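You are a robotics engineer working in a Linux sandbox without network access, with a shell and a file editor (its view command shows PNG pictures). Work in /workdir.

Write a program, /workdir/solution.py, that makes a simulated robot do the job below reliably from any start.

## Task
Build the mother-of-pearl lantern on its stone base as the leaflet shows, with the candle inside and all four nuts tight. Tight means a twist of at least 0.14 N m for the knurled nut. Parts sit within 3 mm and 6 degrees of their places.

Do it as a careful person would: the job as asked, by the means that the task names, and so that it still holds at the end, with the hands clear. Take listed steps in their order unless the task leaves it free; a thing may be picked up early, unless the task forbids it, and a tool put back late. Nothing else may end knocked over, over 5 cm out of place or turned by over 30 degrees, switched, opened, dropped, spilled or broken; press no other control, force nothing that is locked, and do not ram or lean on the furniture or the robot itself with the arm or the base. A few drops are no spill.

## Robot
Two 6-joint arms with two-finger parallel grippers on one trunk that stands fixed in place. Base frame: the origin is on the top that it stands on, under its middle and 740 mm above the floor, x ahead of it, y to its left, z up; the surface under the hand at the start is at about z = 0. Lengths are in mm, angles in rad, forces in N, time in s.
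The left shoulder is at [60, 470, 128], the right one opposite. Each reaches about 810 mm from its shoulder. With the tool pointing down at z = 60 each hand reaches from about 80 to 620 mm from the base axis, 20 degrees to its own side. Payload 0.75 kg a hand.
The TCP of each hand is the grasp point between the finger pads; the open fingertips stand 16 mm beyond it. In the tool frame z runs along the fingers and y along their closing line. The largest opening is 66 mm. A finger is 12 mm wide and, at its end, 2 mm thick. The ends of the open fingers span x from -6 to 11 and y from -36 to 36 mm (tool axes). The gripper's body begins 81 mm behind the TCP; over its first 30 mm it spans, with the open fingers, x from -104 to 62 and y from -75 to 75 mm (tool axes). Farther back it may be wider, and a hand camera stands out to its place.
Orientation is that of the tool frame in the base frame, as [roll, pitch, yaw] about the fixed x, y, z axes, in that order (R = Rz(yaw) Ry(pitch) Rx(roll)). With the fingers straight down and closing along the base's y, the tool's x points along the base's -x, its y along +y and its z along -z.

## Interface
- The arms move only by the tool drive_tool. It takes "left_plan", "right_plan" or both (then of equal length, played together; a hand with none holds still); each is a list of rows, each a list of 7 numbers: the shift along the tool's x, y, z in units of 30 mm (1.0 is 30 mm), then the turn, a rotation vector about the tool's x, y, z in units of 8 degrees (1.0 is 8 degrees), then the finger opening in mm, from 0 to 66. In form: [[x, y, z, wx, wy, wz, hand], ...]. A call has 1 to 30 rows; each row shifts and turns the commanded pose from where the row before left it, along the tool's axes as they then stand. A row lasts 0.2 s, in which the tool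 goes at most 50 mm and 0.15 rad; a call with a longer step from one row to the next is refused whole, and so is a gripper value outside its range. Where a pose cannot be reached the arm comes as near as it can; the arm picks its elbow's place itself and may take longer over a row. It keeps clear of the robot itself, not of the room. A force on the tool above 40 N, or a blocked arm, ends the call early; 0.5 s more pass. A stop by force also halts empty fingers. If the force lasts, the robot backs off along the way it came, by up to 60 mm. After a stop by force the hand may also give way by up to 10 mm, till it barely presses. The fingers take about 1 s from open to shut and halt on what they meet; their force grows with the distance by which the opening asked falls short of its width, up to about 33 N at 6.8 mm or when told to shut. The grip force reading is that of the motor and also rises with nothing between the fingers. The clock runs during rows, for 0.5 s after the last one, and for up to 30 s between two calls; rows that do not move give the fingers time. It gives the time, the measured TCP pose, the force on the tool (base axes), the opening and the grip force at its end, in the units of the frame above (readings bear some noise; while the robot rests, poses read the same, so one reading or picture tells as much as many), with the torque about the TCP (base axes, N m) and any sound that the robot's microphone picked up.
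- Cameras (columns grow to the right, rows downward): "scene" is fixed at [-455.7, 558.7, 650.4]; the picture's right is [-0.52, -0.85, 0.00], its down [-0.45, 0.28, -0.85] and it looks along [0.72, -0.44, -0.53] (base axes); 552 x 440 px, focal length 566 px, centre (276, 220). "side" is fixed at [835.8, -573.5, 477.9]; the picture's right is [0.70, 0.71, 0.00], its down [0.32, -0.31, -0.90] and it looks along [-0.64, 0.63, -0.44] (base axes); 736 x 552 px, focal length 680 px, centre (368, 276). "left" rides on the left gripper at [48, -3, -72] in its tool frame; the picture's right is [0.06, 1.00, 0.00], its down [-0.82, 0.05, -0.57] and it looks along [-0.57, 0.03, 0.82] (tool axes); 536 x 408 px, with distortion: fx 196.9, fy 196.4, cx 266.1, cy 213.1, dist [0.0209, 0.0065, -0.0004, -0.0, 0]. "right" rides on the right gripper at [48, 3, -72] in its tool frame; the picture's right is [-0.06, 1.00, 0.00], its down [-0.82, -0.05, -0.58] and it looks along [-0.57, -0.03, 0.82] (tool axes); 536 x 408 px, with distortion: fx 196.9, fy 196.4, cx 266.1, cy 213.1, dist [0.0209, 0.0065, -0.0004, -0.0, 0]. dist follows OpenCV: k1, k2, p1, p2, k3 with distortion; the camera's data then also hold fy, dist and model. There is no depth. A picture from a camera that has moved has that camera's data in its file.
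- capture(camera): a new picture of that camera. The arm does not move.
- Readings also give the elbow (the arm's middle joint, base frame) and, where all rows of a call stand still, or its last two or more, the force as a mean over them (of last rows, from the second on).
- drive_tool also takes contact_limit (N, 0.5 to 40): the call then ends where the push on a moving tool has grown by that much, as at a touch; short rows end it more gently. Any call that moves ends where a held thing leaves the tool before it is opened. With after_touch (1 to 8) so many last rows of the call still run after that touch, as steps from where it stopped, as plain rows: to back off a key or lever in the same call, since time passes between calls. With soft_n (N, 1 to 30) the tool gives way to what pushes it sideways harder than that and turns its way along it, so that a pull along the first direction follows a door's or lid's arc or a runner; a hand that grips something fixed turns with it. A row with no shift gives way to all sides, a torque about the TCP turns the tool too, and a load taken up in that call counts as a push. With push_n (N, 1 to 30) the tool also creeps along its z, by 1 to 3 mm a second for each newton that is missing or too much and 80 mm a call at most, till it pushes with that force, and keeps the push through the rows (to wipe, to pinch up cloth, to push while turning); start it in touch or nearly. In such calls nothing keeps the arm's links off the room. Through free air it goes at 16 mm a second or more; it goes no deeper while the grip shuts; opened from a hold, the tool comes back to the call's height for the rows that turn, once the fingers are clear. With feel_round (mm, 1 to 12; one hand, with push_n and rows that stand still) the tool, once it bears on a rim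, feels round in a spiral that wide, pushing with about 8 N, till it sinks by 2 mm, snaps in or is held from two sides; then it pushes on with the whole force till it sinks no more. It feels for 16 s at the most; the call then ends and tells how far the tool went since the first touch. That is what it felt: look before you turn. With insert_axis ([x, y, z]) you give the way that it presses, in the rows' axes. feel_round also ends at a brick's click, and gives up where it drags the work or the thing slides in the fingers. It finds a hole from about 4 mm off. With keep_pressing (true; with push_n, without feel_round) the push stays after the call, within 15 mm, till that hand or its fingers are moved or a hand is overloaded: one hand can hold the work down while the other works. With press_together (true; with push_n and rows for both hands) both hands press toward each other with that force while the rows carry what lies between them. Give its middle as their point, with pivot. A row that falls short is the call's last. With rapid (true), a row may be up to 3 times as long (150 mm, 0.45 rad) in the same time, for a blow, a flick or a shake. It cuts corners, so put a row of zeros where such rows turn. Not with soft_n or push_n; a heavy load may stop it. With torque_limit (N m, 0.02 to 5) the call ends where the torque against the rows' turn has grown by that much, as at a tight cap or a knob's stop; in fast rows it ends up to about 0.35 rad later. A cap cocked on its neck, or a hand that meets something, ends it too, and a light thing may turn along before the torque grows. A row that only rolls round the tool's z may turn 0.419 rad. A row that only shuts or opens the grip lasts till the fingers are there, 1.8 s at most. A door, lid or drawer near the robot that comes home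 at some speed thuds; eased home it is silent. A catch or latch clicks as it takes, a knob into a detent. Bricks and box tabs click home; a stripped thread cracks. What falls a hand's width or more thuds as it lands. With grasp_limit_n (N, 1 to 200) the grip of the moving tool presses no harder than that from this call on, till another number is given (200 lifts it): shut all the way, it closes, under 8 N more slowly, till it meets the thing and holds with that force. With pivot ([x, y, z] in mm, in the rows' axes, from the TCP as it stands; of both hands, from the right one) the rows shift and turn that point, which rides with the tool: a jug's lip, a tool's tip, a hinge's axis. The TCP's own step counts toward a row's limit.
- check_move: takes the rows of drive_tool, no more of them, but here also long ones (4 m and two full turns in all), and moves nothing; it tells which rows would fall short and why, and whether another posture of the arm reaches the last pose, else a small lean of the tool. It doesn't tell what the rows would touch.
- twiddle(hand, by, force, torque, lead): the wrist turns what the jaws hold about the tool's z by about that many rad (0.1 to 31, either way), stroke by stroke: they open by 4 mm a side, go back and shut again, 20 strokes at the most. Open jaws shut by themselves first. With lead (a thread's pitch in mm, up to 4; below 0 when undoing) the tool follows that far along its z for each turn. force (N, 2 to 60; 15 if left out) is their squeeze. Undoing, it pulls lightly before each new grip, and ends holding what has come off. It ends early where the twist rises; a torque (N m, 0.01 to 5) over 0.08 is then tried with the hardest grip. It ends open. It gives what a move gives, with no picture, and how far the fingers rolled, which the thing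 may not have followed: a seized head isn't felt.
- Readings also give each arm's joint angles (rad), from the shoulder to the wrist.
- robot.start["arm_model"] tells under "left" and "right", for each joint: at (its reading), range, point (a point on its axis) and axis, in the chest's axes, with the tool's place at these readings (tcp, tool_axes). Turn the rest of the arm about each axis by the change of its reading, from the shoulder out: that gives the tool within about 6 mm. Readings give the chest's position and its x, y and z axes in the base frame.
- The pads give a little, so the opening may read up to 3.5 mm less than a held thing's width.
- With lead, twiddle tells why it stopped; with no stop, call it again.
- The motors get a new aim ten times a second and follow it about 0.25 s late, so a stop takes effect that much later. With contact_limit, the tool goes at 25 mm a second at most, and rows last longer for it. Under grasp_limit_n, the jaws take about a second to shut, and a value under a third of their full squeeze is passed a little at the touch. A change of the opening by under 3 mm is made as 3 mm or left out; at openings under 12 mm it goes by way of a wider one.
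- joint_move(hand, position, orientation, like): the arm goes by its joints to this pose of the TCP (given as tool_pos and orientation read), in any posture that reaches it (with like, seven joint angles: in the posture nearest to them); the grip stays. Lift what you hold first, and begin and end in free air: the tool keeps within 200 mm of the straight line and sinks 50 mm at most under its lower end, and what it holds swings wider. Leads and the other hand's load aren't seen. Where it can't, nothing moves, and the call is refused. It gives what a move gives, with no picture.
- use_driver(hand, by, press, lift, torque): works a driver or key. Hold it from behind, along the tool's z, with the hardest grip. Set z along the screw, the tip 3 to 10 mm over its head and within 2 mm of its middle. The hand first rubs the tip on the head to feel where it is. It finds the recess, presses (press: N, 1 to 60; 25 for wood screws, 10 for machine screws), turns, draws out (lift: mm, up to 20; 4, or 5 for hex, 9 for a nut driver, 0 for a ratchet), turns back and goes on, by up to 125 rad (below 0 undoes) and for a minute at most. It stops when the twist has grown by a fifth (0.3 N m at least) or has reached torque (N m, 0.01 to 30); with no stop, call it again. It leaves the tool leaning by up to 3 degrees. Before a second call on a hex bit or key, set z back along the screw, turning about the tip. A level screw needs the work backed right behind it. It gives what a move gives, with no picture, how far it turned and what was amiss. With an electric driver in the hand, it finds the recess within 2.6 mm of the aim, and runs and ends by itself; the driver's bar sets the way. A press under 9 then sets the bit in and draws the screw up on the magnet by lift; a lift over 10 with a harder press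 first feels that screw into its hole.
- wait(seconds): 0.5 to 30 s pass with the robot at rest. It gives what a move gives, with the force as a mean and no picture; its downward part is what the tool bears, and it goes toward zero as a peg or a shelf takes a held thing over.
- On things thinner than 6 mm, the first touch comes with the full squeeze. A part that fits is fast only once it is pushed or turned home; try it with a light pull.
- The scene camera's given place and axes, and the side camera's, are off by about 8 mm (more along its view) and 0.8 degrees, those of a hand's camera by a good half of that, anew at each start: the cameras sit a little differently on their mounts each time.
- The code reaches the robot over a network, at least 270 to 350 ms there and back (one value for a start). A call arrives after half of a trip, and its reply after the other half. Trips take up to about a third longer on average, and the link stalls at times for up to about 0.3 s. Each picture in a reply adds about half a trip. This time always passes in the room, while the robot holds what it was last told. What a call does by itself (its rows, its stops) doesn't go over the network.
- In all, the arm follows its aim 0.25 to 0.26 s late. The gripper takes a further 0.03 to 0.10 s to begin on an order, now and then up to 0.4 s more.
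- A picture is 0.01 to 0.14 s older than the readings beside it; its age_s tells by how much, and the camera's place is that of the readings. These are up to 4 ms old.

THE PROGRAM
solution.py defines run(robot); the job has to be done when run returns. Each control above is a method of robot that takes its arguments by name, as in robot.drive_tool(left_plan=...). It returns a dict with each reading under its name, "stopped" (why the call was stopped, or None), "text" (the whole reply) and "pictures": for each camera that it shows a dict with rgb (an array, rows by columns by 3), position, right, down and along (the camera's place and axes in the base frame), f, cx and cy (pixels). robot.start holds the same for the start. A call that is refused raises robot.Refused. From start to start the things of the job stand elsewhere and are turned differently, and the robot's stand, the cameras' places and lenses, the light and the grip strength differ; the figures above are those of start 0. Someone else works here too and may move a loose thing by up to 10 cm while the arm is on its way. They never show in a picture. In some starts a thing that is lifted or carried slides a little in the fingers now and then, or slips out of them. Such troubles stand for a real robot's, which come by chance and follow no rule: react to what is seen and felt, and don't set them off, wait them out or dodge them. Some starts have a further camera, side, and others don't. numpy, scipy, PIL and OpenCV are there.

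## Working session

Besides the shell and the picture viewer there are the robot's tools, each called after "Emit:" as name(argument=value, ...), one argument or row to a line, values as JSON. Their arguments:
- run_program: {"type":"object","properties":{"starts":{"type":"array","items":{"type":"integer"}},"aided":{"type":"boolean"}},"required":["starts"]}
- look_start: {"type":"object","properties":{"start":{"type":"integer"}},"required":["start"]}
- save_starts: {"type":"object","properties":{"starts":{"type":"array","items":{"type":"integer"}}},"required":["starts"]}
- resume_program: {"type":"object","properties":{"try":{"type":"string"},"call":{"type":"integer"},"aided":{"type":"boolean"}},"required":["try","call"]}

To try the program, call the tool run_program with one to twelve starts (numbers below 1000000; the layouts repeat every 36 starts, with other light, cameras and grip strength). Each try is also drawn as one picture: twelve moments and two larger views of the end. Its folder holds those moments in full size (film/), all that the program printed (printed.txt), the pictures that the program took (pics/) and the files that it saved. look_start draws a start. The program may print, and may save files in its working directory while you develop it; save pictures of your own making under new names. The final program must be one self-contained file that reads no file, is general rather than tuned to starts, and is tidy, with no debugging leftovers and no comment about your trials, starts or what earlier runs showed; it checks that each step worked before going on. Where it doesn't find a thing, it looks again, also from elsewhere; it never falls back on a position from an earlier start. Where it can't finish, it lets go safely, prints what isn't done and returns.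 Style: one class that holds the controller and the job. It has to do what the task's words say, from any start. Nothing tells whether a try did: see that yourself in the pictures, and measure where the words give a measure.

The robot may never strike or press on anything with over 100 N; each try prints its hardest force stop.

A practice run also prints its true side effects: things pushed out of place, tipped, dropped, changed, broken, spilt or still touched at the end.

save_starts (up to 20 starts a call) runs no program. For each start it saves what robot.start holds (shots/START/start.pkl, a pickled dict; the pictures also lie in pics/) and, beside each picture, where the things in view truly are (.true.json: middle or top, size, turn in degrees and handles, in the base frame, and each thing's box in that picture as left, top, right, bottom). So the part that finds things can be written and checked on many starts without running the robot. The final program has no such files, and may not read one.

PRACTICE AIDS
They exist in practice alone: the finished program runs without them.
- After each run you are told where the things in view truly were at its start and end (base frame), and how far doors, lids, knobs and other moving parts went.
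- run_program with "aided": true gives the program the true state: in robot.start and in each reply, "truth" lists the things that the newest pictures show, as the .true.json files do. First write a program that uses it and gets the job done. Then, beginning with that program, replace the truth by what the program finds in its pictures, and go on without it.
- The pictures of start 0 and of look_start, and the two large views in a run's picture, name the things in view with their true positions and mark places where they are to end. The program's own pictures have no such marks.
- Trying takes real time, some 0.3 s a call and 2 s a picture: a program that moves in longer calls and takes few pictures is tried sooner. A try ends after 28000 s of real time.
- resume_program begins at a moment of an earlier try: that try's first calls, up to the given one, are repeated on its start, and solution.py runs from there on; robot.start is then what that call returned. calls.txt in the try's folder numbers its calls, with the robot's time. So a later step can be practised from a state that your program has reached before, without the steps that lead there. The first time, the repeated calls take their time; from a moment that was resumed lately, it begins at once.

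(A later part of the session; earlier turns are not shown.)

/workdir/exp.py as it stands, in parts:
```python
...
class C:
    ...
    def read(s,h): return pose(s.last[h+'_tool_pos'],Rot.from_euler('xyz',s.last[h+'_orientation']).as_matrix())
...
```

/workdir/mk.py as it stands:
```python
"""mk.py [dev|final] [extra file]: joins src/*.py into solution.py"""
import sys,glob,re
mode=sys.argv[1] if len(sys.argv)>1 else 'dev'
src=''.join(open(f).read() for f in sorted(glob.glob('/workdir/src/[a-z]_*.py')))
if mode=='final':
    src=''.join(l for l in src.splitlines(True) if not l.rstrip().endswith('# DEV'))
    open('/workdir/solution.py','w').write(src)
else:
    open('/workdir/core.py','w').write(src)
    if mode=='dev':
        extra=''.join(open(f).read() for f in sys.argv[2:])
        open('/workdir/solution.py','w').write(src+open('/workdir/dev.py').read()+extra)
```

```bash
cd /workdir && for d in runs/041_start*; do echo $d; grep -E "UNDO|SAGGED" $d/printed.txt | cut -c1-200; done
```

```text
runs/041_start304
runs/041_start305
1317 UNDO nut 1 right [0.3  0.3  0.3  0.25 0.25 0.23 0.22 0.23 0.19] turned 0.204
1418 UNDO nut 2 left [0.25 0.24 0.2  0.23 0.24 0.21 0.21 0.17 0.18] turned 0.202
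1507 UNDO nut 3 left [0.24 0.21 0.26 0.26 0.23 0.25 0.28 0.26 0.34] turned 0.192
1608 UNDO nut 4 right [0.2  0.21 0.2  0.17 0.23 0.16 0.16 0.21 0.23] turned 0.199
runs/041_start306
1183 UNDO nut 1 left [0.28 0.28 0.26 0.23 0.22 0.2  0.17 0.13 0.1 ] turned 0.206
1232 UNDO nut 2 left [0.25 0.24 0.21 0.19 0.16 0.17 0.13 0.12 0.11] turned 0.202
1273 UNDO nut 3 left [0.35 0.36 0.33 0.32 0.28 0.28 0.19 0.26 0.21] turned 0.199
1317 UNDO nut 4 left [0.24 0.27 0.22 0.19 0.2  0.17 0.16 0.11 0.13] turned 0.207
runs/041_start307
1019 UNDO nut 1 right [0.22 0.31 0.25 0.29 0.22 0.23 0.19 0.17 0.14] turned 0.209
1061 UNDO nut 2 right [0.19 0.25 0.22 0.2  0.16 0.18 0.14 0.15 0.14] turned 0.207
1101 UNDO nut 3 right [0.18 0.33 0.28 0.24 0.21 0.15 0.18 0.15 0.17] turned 0.206
1140 UNDO nut 4 right [0.22 0.3  0.25 0.25 0.19 0.16 0.18 0.14 0.15] turned 0.205
runs/041_start308
1266 UNDO nut 1 left [0.28 0.29 0.29 0.29 0.26 0.26 0.24 0.21 0.21] turned 0.204
1313 UNDO nut 2 left [0.23 0.23 0.22 0.18 0.17 0.14 0.15 0.13 0.09] turned 0.208
1354 UNDO nut 3 right [0.22 0.28 0.3  0.27 0.21 0.21 0.22 0.18 0.18] turned 0.205
1410 UNDO nut 4 right [0.27 0.29 0.24 0.26 0.21 0.22 0.14 0.22 0.19] turned 0.204
runs/041_start309
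1252 UNDO nut 1 left [0.25 0.19 0.2  0.23 0.21 0.18 0.15 0.1  0.19] turned 0.211
1354 UNDO nut 2 left [0.24 0.25 0.23 0.25 0.27 0.21 0.22 0.17 0.18] turned 0.199
1457 UNDO nut 3 right [0.22 0.21 0.19 0.2  0.17 0.16 0.17 0.17 0.13] turned 0.211
1555 UNDO nut 4 right [0.2  0.18 0.18 0.16 0.19 0.17 0.21 0.24 0.22] turned 0.199
runs/041_start310
1713 UNDO nut 1 right [0.11 0.16 0.14 0.15 0.17 0.23 0.2  0.18 0.19] turned 0.188
1838 UNDO nut 2 right [0.21 0.2  0.23 0.21 0.19 0.22 0.17 0.15 0.13] turned 0.206
1971 UNDO nut 3 right [0.14 0.13 0.16 0.21 0.21 0.18 0.17 0.23 0.21] turned 0.190
2071 UNDO nut 4 right [0.23 0.2  0.15 0.11 0.15 0.16 0.12 0.14 0.15] turned 0.200
runs/041_start311
1101   SAGGED -4.100000000000001
1116   SAGGED -3.1000000000000014
1131   SAGGED -3.1000000000000014
1150   SAGGED -3.3999999999999986
1239 UNDO nut 1 left [0.27 0.26 0.27 0.25 0.23 0.18 0.18 0.12 0.12] turned 0.209
1291 UNDO nut 2 right [0.08 0.2  0.19 0.26 0.21 0.23 0.25 0.27 0.24] turned 0.183
1356 UNDO nut 3 left [0.3  0.31 0.29 0.23 0.25 0.26 0.18 0.13 0.13] turned 0.209
1403 UNDO nut 4 right [0.27 0.24 0.31 0.22 0.24 0.22 0.24 0.23 0.18] turned 0.208
runs/041_start312
1198 UNDO nut 1 right [0.24 0.29 0.26 0.2  0.23 0.2  0.17 0.16 0.11] turned 0.197
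1241 UNDO nut 2 left [0.26 0.23 0.24 0.23 0.17 0.15 0.2  0.11 0.11] turned 0.209
1292 UNDO nut 3 right [0.23 0.23 0.21 0.22 0.24 0.21 0.19 0.15 0.15] turned 0.204
1347 UNDO nut 4 left [0.23 0.29 0.34 0.31 0.26 0.22 0.25 0.25 0.19] turned 0.202
runs/041_start313
1079 UNDO nut 1 right [0.24 0.29 0.26 0.23 0.17 0.21 0.17 0.12 0.17] turned 0.207
1120 UNDO nut 2 right [0.37 0.37 0.35 0.28 0.28 0.24 0.24 0.22 0.16] turned 0.205
1162 UNDO nut 3 right [0.3  0.27 0.25 0.25 0.21 0.17 0.17 0.16 0.15] turned 0.212
1201 UNDO nut 4 right [0.21 0.22 0.21 0.22 0.16 0.17 0.1  0.15 0.07] turned 0.204
runs/041_start314
1084 UNDO nut 1 right [0.27 0.29 0.29 0.29 0.22 0.21 0.16 0.18 0.16] turned 0.208
1125 UNDO nut 2 right [0.22 0.25 0.24 0.23 0.19 0.21 0.18 0.13 0.1 ] turned 0.208
1169 UNDO nut 3 right [0.28 0.28 0.21 0.24 0.21 0.19 0.16 0.18 0.16] turned 0.200
1207 UNDO nut 4 right [0.29 0.28 0.2  0.23 0.21 0.22 0.17 0.14 0.11] turned 0.204
runs/041_start315
1141 UNDO nut 1 left [0.22 0.32 0.27 0.26 0.24 0.23 0.21 0.19 0.14] turned 0.204
1186 UNDO nut 2 right [0.23 0.26 0.24 0.19 0.21 0.16 0.15 0.12 0.12] turned 0.206
1235 UNDO nut 3 right [0.21 0.21 0.25 0.19 0.16 0.16 0.18 0.14 0.13] turned 0.204
1276 UNDO nut 4 left [0.23 0.23 0.24 0.23 0.21 0.2  0.15 0.18 0.19] turned 0.206
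```

```bash
cd /workdir && cat lg.sh; ls runs/041_start304; wc -l runs/041_start304/printed.txt; tail -n 60 runs/041_start304/printed.txt | cut -c1-220
```

```text
#!/bin/bash
# lg.sh run from to [width]
grep -v "^Setback" runs/$1/printed.txt | awk -v a=$2 -v b=$3 '$1+0>=a && $1+0<=b' | grep -v "roll -2.70" | cut -c1-${4:-125}
calls.pkl
calls.txt
ck0054.pkl
ck0062.pkl
ck0072.pkl
ck0083.pkl
ck0093.pkl
ck0101.pkl
ck0111.pkl
ck0122.pkl
ck0135.pkl
ck0143.pkl
ck0159.pkl
ck0171.pkl
ck0187.pkl
ck0195.pkl
ck0199.pkl
ck0220.pkl
ck0230.pkl
ck0252.pkl
ck0272.pkl
ck0295.pkl
ck0317.pkl
ck0340.pkl
ck0401.pkl
ck0472.pkl
ck0544.pkl
ck0606.pkl
ck0679.pkl
ck0739.pkl
film
film.png
moves.pkl
o0007.jpg
o0010.jpg
o0013.jpg
o0016.jpg
o0019.jpg
o0022.jpg
o0025.jpg
o0028.jpg
o0033.jpg
o0036.jpg
o0039.jpg
o0042.jpg
o0045.jpg
o0048.jpg
o0051.jpg
o0054.jpg
o0057.jpg
o0059.jpg
o0062.jpg
o0065.jpg
o0067.jpg
o0069.jpg
o0072.jpg
o0078.jpg
o0080.jpg
o0083.jpg
o0086.jpg
o0088.jpg
o0090.jpg
o0093.jpg
o0096.jpg
o0098.jpg
o0101.jpg
o0104.jpg
o0106.jpg
o0108.jpg
o0111.jpg
o0115.jpg
o0117.jpg
o0119.jpg
o0122.jpg
o0126.jpg
o0128.jpg
o0130.jpg
o0132.jpg
o0135.jpg
o0138.jpg
o0140.jpg
o0143.jpg
o0146.jpg
o0148.jpg
o0150.jpg
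o0152.jpg
o0155.jpg
o0159.jpg
o0162.jpg
o0164.jpg
o0166.jpg
o0168.jpg
o0171.jpg
o0174.jpg
o0176.jpg
o0178.jpg
o0180.jpg
o0183.jpg
o0187.jpg
o0190.jpg
o0192.jpg
o0195.jpg
o0202.jpg
o0205.jpg
o0208.jpg
o0213.jpg
o0216.jpg
o0220.jpg
o0225.jpg
o0227.jpg
o0230.jpg
o0233.jpg
o0235.jpg
o0237.jpg
o0239.jpg
o0241.jpg
o0243.jpg
o0245.jpg
o0248.jpg
o0252.jpg
o0255.jpg
o0258.jpg
o0261.jpg
o0266.jpg
o0269.jpg
o0272.jpg
o0277.jpg
o0280.jpg
o0283.jpg
o0289.jpg
o0292.jpg
o0295.jpg
o0300.jpg
o0303.jpg
o0306.jpg
o0311.jpg
o0314.jpg
o0317.jpg
o0322.jpg
o0325.jpg
o0328.jpg
o0334.jpg
o0337.jpg
o0340.jpg
o0345.jpg
o0348.jpg
o0351.jpg
o0354.jpg
o0357.jpg
o0360.jpg
o0363.jpg
o0366.jpg
o0369.jpg
o0372.jpg
o0375.jpg
o0380.jpg
o0383.jpg
o0386.jpg
o0389.jpg
o0392.jpg
o0395.jpg
o0398.jpg
o0401.jpg
o0406.jpg
o0409.jpg
o0412.jpg
o0415.jpg
o0418.jpg
o0421.jpg
o0424.jpg
o0427.jpg
o0430.jpg
o0433.jpg
o0436.jpg
o0441.jpg
o0444.jpg
o0447.jpg
o0450.jpg
o0453.jpg
o0456.jpg
o0459.jpg
o0462.jpg
o0466.jpg
o0469.jpg
o0472.jpg
o0478.jpg
o0481.jpg
o0484.jpg
o0487.jpg
o0490.jpg
o0493.jpg
o0496.jpg
o0499.jpg
o0502.jpg
o0505.jpg
o0508.jpg
o0513.jpg
o0516.jpg
o0519.jpg
o0522.jpg
o0525.jpg
o0528.jpg
o0531.jpg
o0534.jpg
o0538.jpg
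o0541.jpg
o0544.jpg
o0550.jpg
o0553.jpg
o0556.jpg
o0559.jpg
o0562.jpg
o0565.jpg
o0568.jpg
o0571.jpg
o0574.jpg
o0577.jpg
o0580.jpg
o0585.jpg
o0588.jpg
o0591.jpg
o0594.jpg
o0597.jpg
o0600.jpg
o0603.jpg
o0606.jpg
o0611.jpg
o0614.jpg
o0617.jpg
o0620.jpg
o0623.jpg
o0626.jpg
o0629.jpg
o0632.jpg
o0635.jpg
o0638.jpg
o0641.jpg
o0646.jpg
o0649.jpg
o0652.jpg
o0655.jpg
o0658.jpg
o0661.jpg
o0664.jpg
o0667.jpg
o0673.jpg
o0676.jpg
o0679.jpg
o0683.jpg
o0686.jpg
o0689.jpg
o0692.jpg
o0695.jpg
o0698.jpg
o0701.jpg
o0704.jpg
o0707.jpg
o0710.jpg
o0713.jpg
o0718.jpg
o0721.jpg
o0724.jpg
o0727.jpg
o0730.jpg
o0733.jpg
o0736.jpg
o0739.jpg
o0744.jpg
o0747.jpg
o0750.jpg
o0753.jpg
o0756.jpg
o0759.jpg
o0762.jpg
o0765.jpg
o0768.jpg
o0771.jpg
o0774.jpg
o0779.jpg
o0782.jpg
o0785.jpg
o0788.jpg
o0791.jpg
o0794.jpg
o0797.jpg
o0800.jpg
o0804.jpg
o0807.jpg
o0810.jpg
pics
printed.txt
solution.py
164 runs/041_start304/printed.txt
 248   to -2.0: (-1.4 0.4 -0.0 | 0.0 1.1 0.2) share 0.48 (-0.1 -0.0 0.1 | -0.1 -1.4 0.0)
 252 left (-0.2 0.2 0.0 | -0.2 0.1 0.1) share 0.56
 252 TROUBLE no hand can bring a post to its place
Setback: no hand can bring a post to its place.
 261 discover post 1 [476. -19.  11.] [-0.93  0.37  0.  ] rank 1 [0.42, 0.08, 0.31]
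 261 discover post 1 [477. -19.  16.] [-0.91  0.39  0.15] rank 1 [0.44, 0.43, 0.51]
 261 discover post 1 [396.  16.  29.] [ 0.92 -0.38 -0.13] rank 1 [0.48, 0.49, 0.54]
 272 discover post 1 [491. -13.  11.] [-0.9   0.43  0.  ] rank 1 [0.39, 0.38, 0.23]
 272 discover post 1 [490. -14.   4.] [-0.91  0.4   0.13] rank 1 [0.62, 0.54, 0.01]
 272 discover post 1 [485. -10.   7.] [-0.91  0.39  0.16] rank 1 [0.61, 0.57, 0.46]
 272 TROUBLE no hand can bring a post to its place
Setback: no hand can bring a post to its place.
 283 discover post 1 [518. -34.  11.] [-0.96  0.29  0.  ] rank 1 [0.36, 0.35, 0.09]
 283 discover post 1 [414.  -2.  11.] [ 0.96 -0.29  0.  ] rank 1 [0.42, 0.4, 0.1]
 283 discover post 1 [415.  -2.  11.] [ 0.96 -0.29  0.  ] rank 1 [0.44, 0.41, 0.11]
 295 discover post 1 [486.  -4.  11.] [-0.88  0.47  0.  ] rank 1 [0.35, 0.19, 0.3]
 295 discover post 1 [489.   9. -11.] [-0.9   0.43  0.09] rank 1 [0.65, 0.11, 0.63]
 295 TROUBLE no hand can bring a post to its place
Setback: no hand can bring a post to its place.
 306 discover post 1 [399.  15.  30.] [ 0.92 -0.37 -0.12] rank 1 [0.49, 0.41, 0.47]
 317 discover post 1 [484. -10.  11.] [-0.89  0.46  0.  ] rank 1 [0.38, 0.47, 0.24]
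 317 discover post 1 [484.  -4.   3.] [-0.91  0.4   0.13] rank 1 [0.54, 0.51, 0.38]
 317 discover post 1 [386.  40.  14.] [ 0.9  -0.44 -0.06] rank 1 [0.55, 0.52, 0.45]
 317 discover post 1 [493. -12.  11.] [-0.89  0.45  0.  ] rank 1 [0.4, 0.47, 0.26]
 317 discover post 1 [498. -10.  -1.] [-0.91  0.38  0.16] rank 1 [0.56, 0.53, 0.42]
 317 TROUBLE no hand can bring a post to its place
Setback: no hand can bring a post to its place.
 328 discover post 1 [520. -34.  11.] [-0.96  0.28  0.  ] rank 1 [0.33, 0.45, 0.06]
 328 discover post 1 [411.  -2.  11.] [ 0.96 -0.29  0.  ] rank 1 [0.39, 0.4, 0.07]
 328 discover post 1 [419.  -5.  11.] [ 0.96 -0.28  0.  ] rank 1 [0.39, 0.43, 0.05]
 328 discover post 1 [419.  -5.  11.] [ 0.96 -0.28  0.  ] rank 1 [0.4, 0.41, 0.07]
 340 discover post 1 [492.   8. -13.] [-0.9   0.42  0.11] rank 1 [0.66, 0.09, 0.62]
 340 discover post 1 [402.  53.  -7.] [ 0.89 -0.45 -0.04] rank 1 [0.63, 0.17, 0.72]
 340 TROUBLE no hand can bring a post to its place
Setback: no hand can bring a post to its place.
 401 TROUBLE the post is not to be seen
Setback: the post is not to be seen.
 462 discover post 1 [-104. -339.   11.] [-0.  1.  0.] rank 1 [0.31, 0.04, 0.51, 0.32]
 462 discover post 1 [-105. -235.   11.] [ 0. -1.  0.] rank 1 [0.3, 0.05, 0.5, 0.34]
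 462 discover post 1 [-105. -234.   11.] [ 0. -1.  0.] rank 1 [0.31, 0.05, 0.5, 0.34]
 472 TROUBLE the post is not to be seen
Setback: the post is not to be seen.
 534 discover post 1 [-105. -184.   11.] [ 0. -1.  0.] rank 1 [0.3, 0.07, 0.05, 0.26, 0.4, 0.31, 0.53]
 534 discover post 1 [-105. -184.   11.] [ 0. -1.  0.] rank 1 [0.31, 0.06, 0.05, 0.26, 0.4, 0.31, 0.54]
 534 discover post 1 [-105. -184.   11.] [ 0. -1.  0.] rank 1 [0.31, 0.07, 0.05, 0.26, 0.4, 0.31, 0.54]
 544 TROUBLE the post is not to be seen
Setback: the post is not to be seen.
 606 TROUBLE the post is not to be seen
Setback: the post is not to be seen.
 667 discover post 1 [-106.  207.   11.] [-0.  1.  0.] rank 1 [0.32, 0.29, 0.36, 0.43, 0.43]
 679 TROUBLE the post is not to be seen
Setback: the post is not to be seen.
 739 TROUBLE the post is not to be seen
Setback: the post is not to be seen.
 800 discover post 1 [-104. -268.   11.] [-0.01  1.    0.  ] rank 1 [0.36, 0.03, 0.34, 0.31]
 800 discover post 1 [-104. -269.   11.] [-0.01  1.    0.  ] rank 1 [0.35, 0.03, 0.34, 0.31]
 810 TROUBLE the post is not to be seen
Setback: the post is not to be seen.
Not in place: post, panel, panel, panel, panel, pane, pane, pane, pane, frame, nut, nut, nut, nut, cowl.
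calls 813 cpu 192                                                                                                                                                                                                           
```

```bash
cd /workdir && python mk.py final && cp solution.py tmp/final_042.py && ./lg.sh 041_start304 180 252 200
```

```text
 180   to 105.5: (0.1 -0.1 105.9 | 0.2 -0.1 -0.2) share 0.66 (-0.1 0.0 -0.1 | 0.0 0.1 -0.1)
 183   to -2.0: (-0.6 0.3 0.4 | 0.4 -0.0 0.0) share 0.53 (-0.3 0.0 -0.0 | 0.2 -0.2 -0.1)
 187 left (-0.2 0.4 -0.1 | -0.0 0.1 -0.2) share 0.54
 187 TAKE post 1 left tilt 24 [296. 175.  12.] seat None q [-0.73 -0.02  2.08 -0.45  0.84  1.09] cost 0.2 drop 0
 190 confirm 0.6916626482715065 0.5208079086072903
 192 take miss [ 0.3  0.7 -0.5] [-0.2  0.1  0.1] share 0.73
 193 gripped 21.2 of 22.0 21.7
 195 held (7.9 -0.2 7.6 | 0.9 -1.3 -0.3) share 0.38
 195 LEAVE post 1 left tilt 23 [378.  46.  31.] seat 2 q [-0.84  0.42  1.34 -0.31  1.08  0.83] cost 0.2 drop 0
 197 STOP stopped in row 16 (left hand): the held thing left the tool; the commanded pose is now the measured one [378.  39. 273.]
 199 TROUBLE the post slipped out of the fingers
 208 discover post 1 [399.  11.  11.] [ 0.94 -0.33  0.  ] rank 1 [0.59, 0.53, 0.27]
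 208 discover post 1 [496. -25.  11.] [-0.94  0.35  0.  ] rank 1 [0.62, 0.53, 0.3]
 208 discover post 1 [496. -24.  11.] [-0.94  0.33  0.  ] rank 1 [0.62, 0.56, 0.31]
 220 discover post 1 [489. -12.  11.] [-0.91  0.41  0.  ] rank 1 [0.32, 0.34, 0.18]
 220 discover post 1 [490. -13.   5.] [-0.91  0.4   0.12] rank 1 [0.57, 0.51, 0.61]
 220 discover post 1 [491. -13.   4.] [-0.91  0.39  0.13] rank 1 [0.58, 0.54, 0.61]
 220 TROUBLE no hand can bring a post to its place
 220 TAKE post 2 left tilt 12 [296. 230.  12.] seat None q [-0.88 -0.07  2.1   0.16  1.   -0.96] cost 0.1 drop 0
 225 confirm 0.6496363441638481 0.6006357807939237
 227 take miss [ 0.5 -0.1 -0.4] [ 0.2 -0.   0.4] share 0.62
 228 gripped 21.2 of 22.0 22.3
 230 held (-1.0 -0.0 -0.8 | -0.1 0.1 -0.3) share 0.51
 230 LEAVE post 2 left tilt 12 [378.  44.  31.] seat 2 q [-0.87  0.52  1.19 -0.17  1.28  0.73] cost 0.8 drop 0
 235   to 127.5: (-1.3 0.9 128.3 | 0.0 0.4 0.1) share 0.53 (0.0 -0.0 -0.1 | 0.0 -0.1 0.0)
 237   to 127.5: (-0.2 1.3 128.3 | 0.4 -0.2 -0.1) share 0.55 (0.0 -0.0 0.0 | 0.0 0.1 0.0)
 239   to 127.5: (0.8 -1.2 128.4 | -0.2 0.0 -0.1) share 0.52 (-0.1 -0.0 0.1 | -0.0 -0.0 0.0)
 241   to 117.5: (-0.6 0.7 117.7 | 0.1 0.6 -0.1) share 0.54 (-0.0 -0.0 -0.0 | 0.0 -0.4 0.0)
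 243   to 105.5: (0.1 1.0 112.2 | 0.5 -0.3 -0.2) share 0.56 (0.0 -0.0 -0.0 | 0.0 -0.0 0.1)
 245   wiggle 105.5: (-0.1 0.2 105.4 | 0.0 0.3 0.2) share 0.53 (0.1 -0.0 0.0 | -0.0 -0.5 0.0)
 248   to -2.0: (-1.4 0.4 -0.0 | 0.0 1.1 0.2) share 0.48 (-0.1 -0.0 0.1 | -0.1 -1.4 0.0)
 252 left (-0.2 0.2 0.0 | -0.2 0.1 0.1) share 0.56
 252 TROUBLE no hand can bring a post to its place
```

View /workdir/runs/041_start304/film.png

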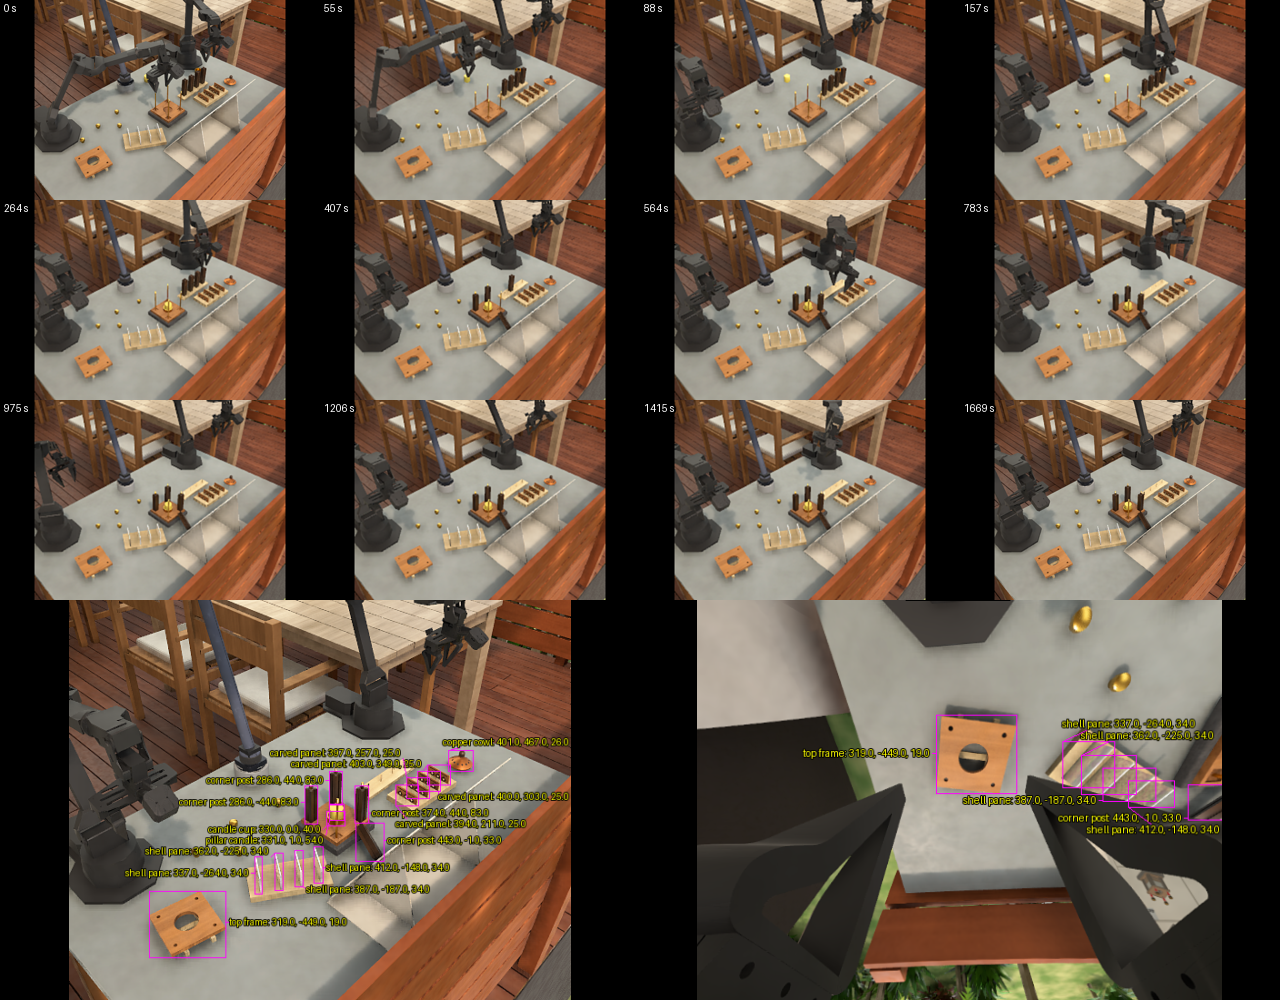

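```bash
cd /workdir && awk 'length>120' solution.py | wc -l; grep -c "DEV" solution.py; grep -nE "open\(|pickle|truth|np\.load|imread|imwrite" solution.py | head; wc -l solution.py; python -c "import ast;ast.parse(open('solution.py').read());import solution;print('ok')"
```

```text
0
0
1913 solution.py
ok
```

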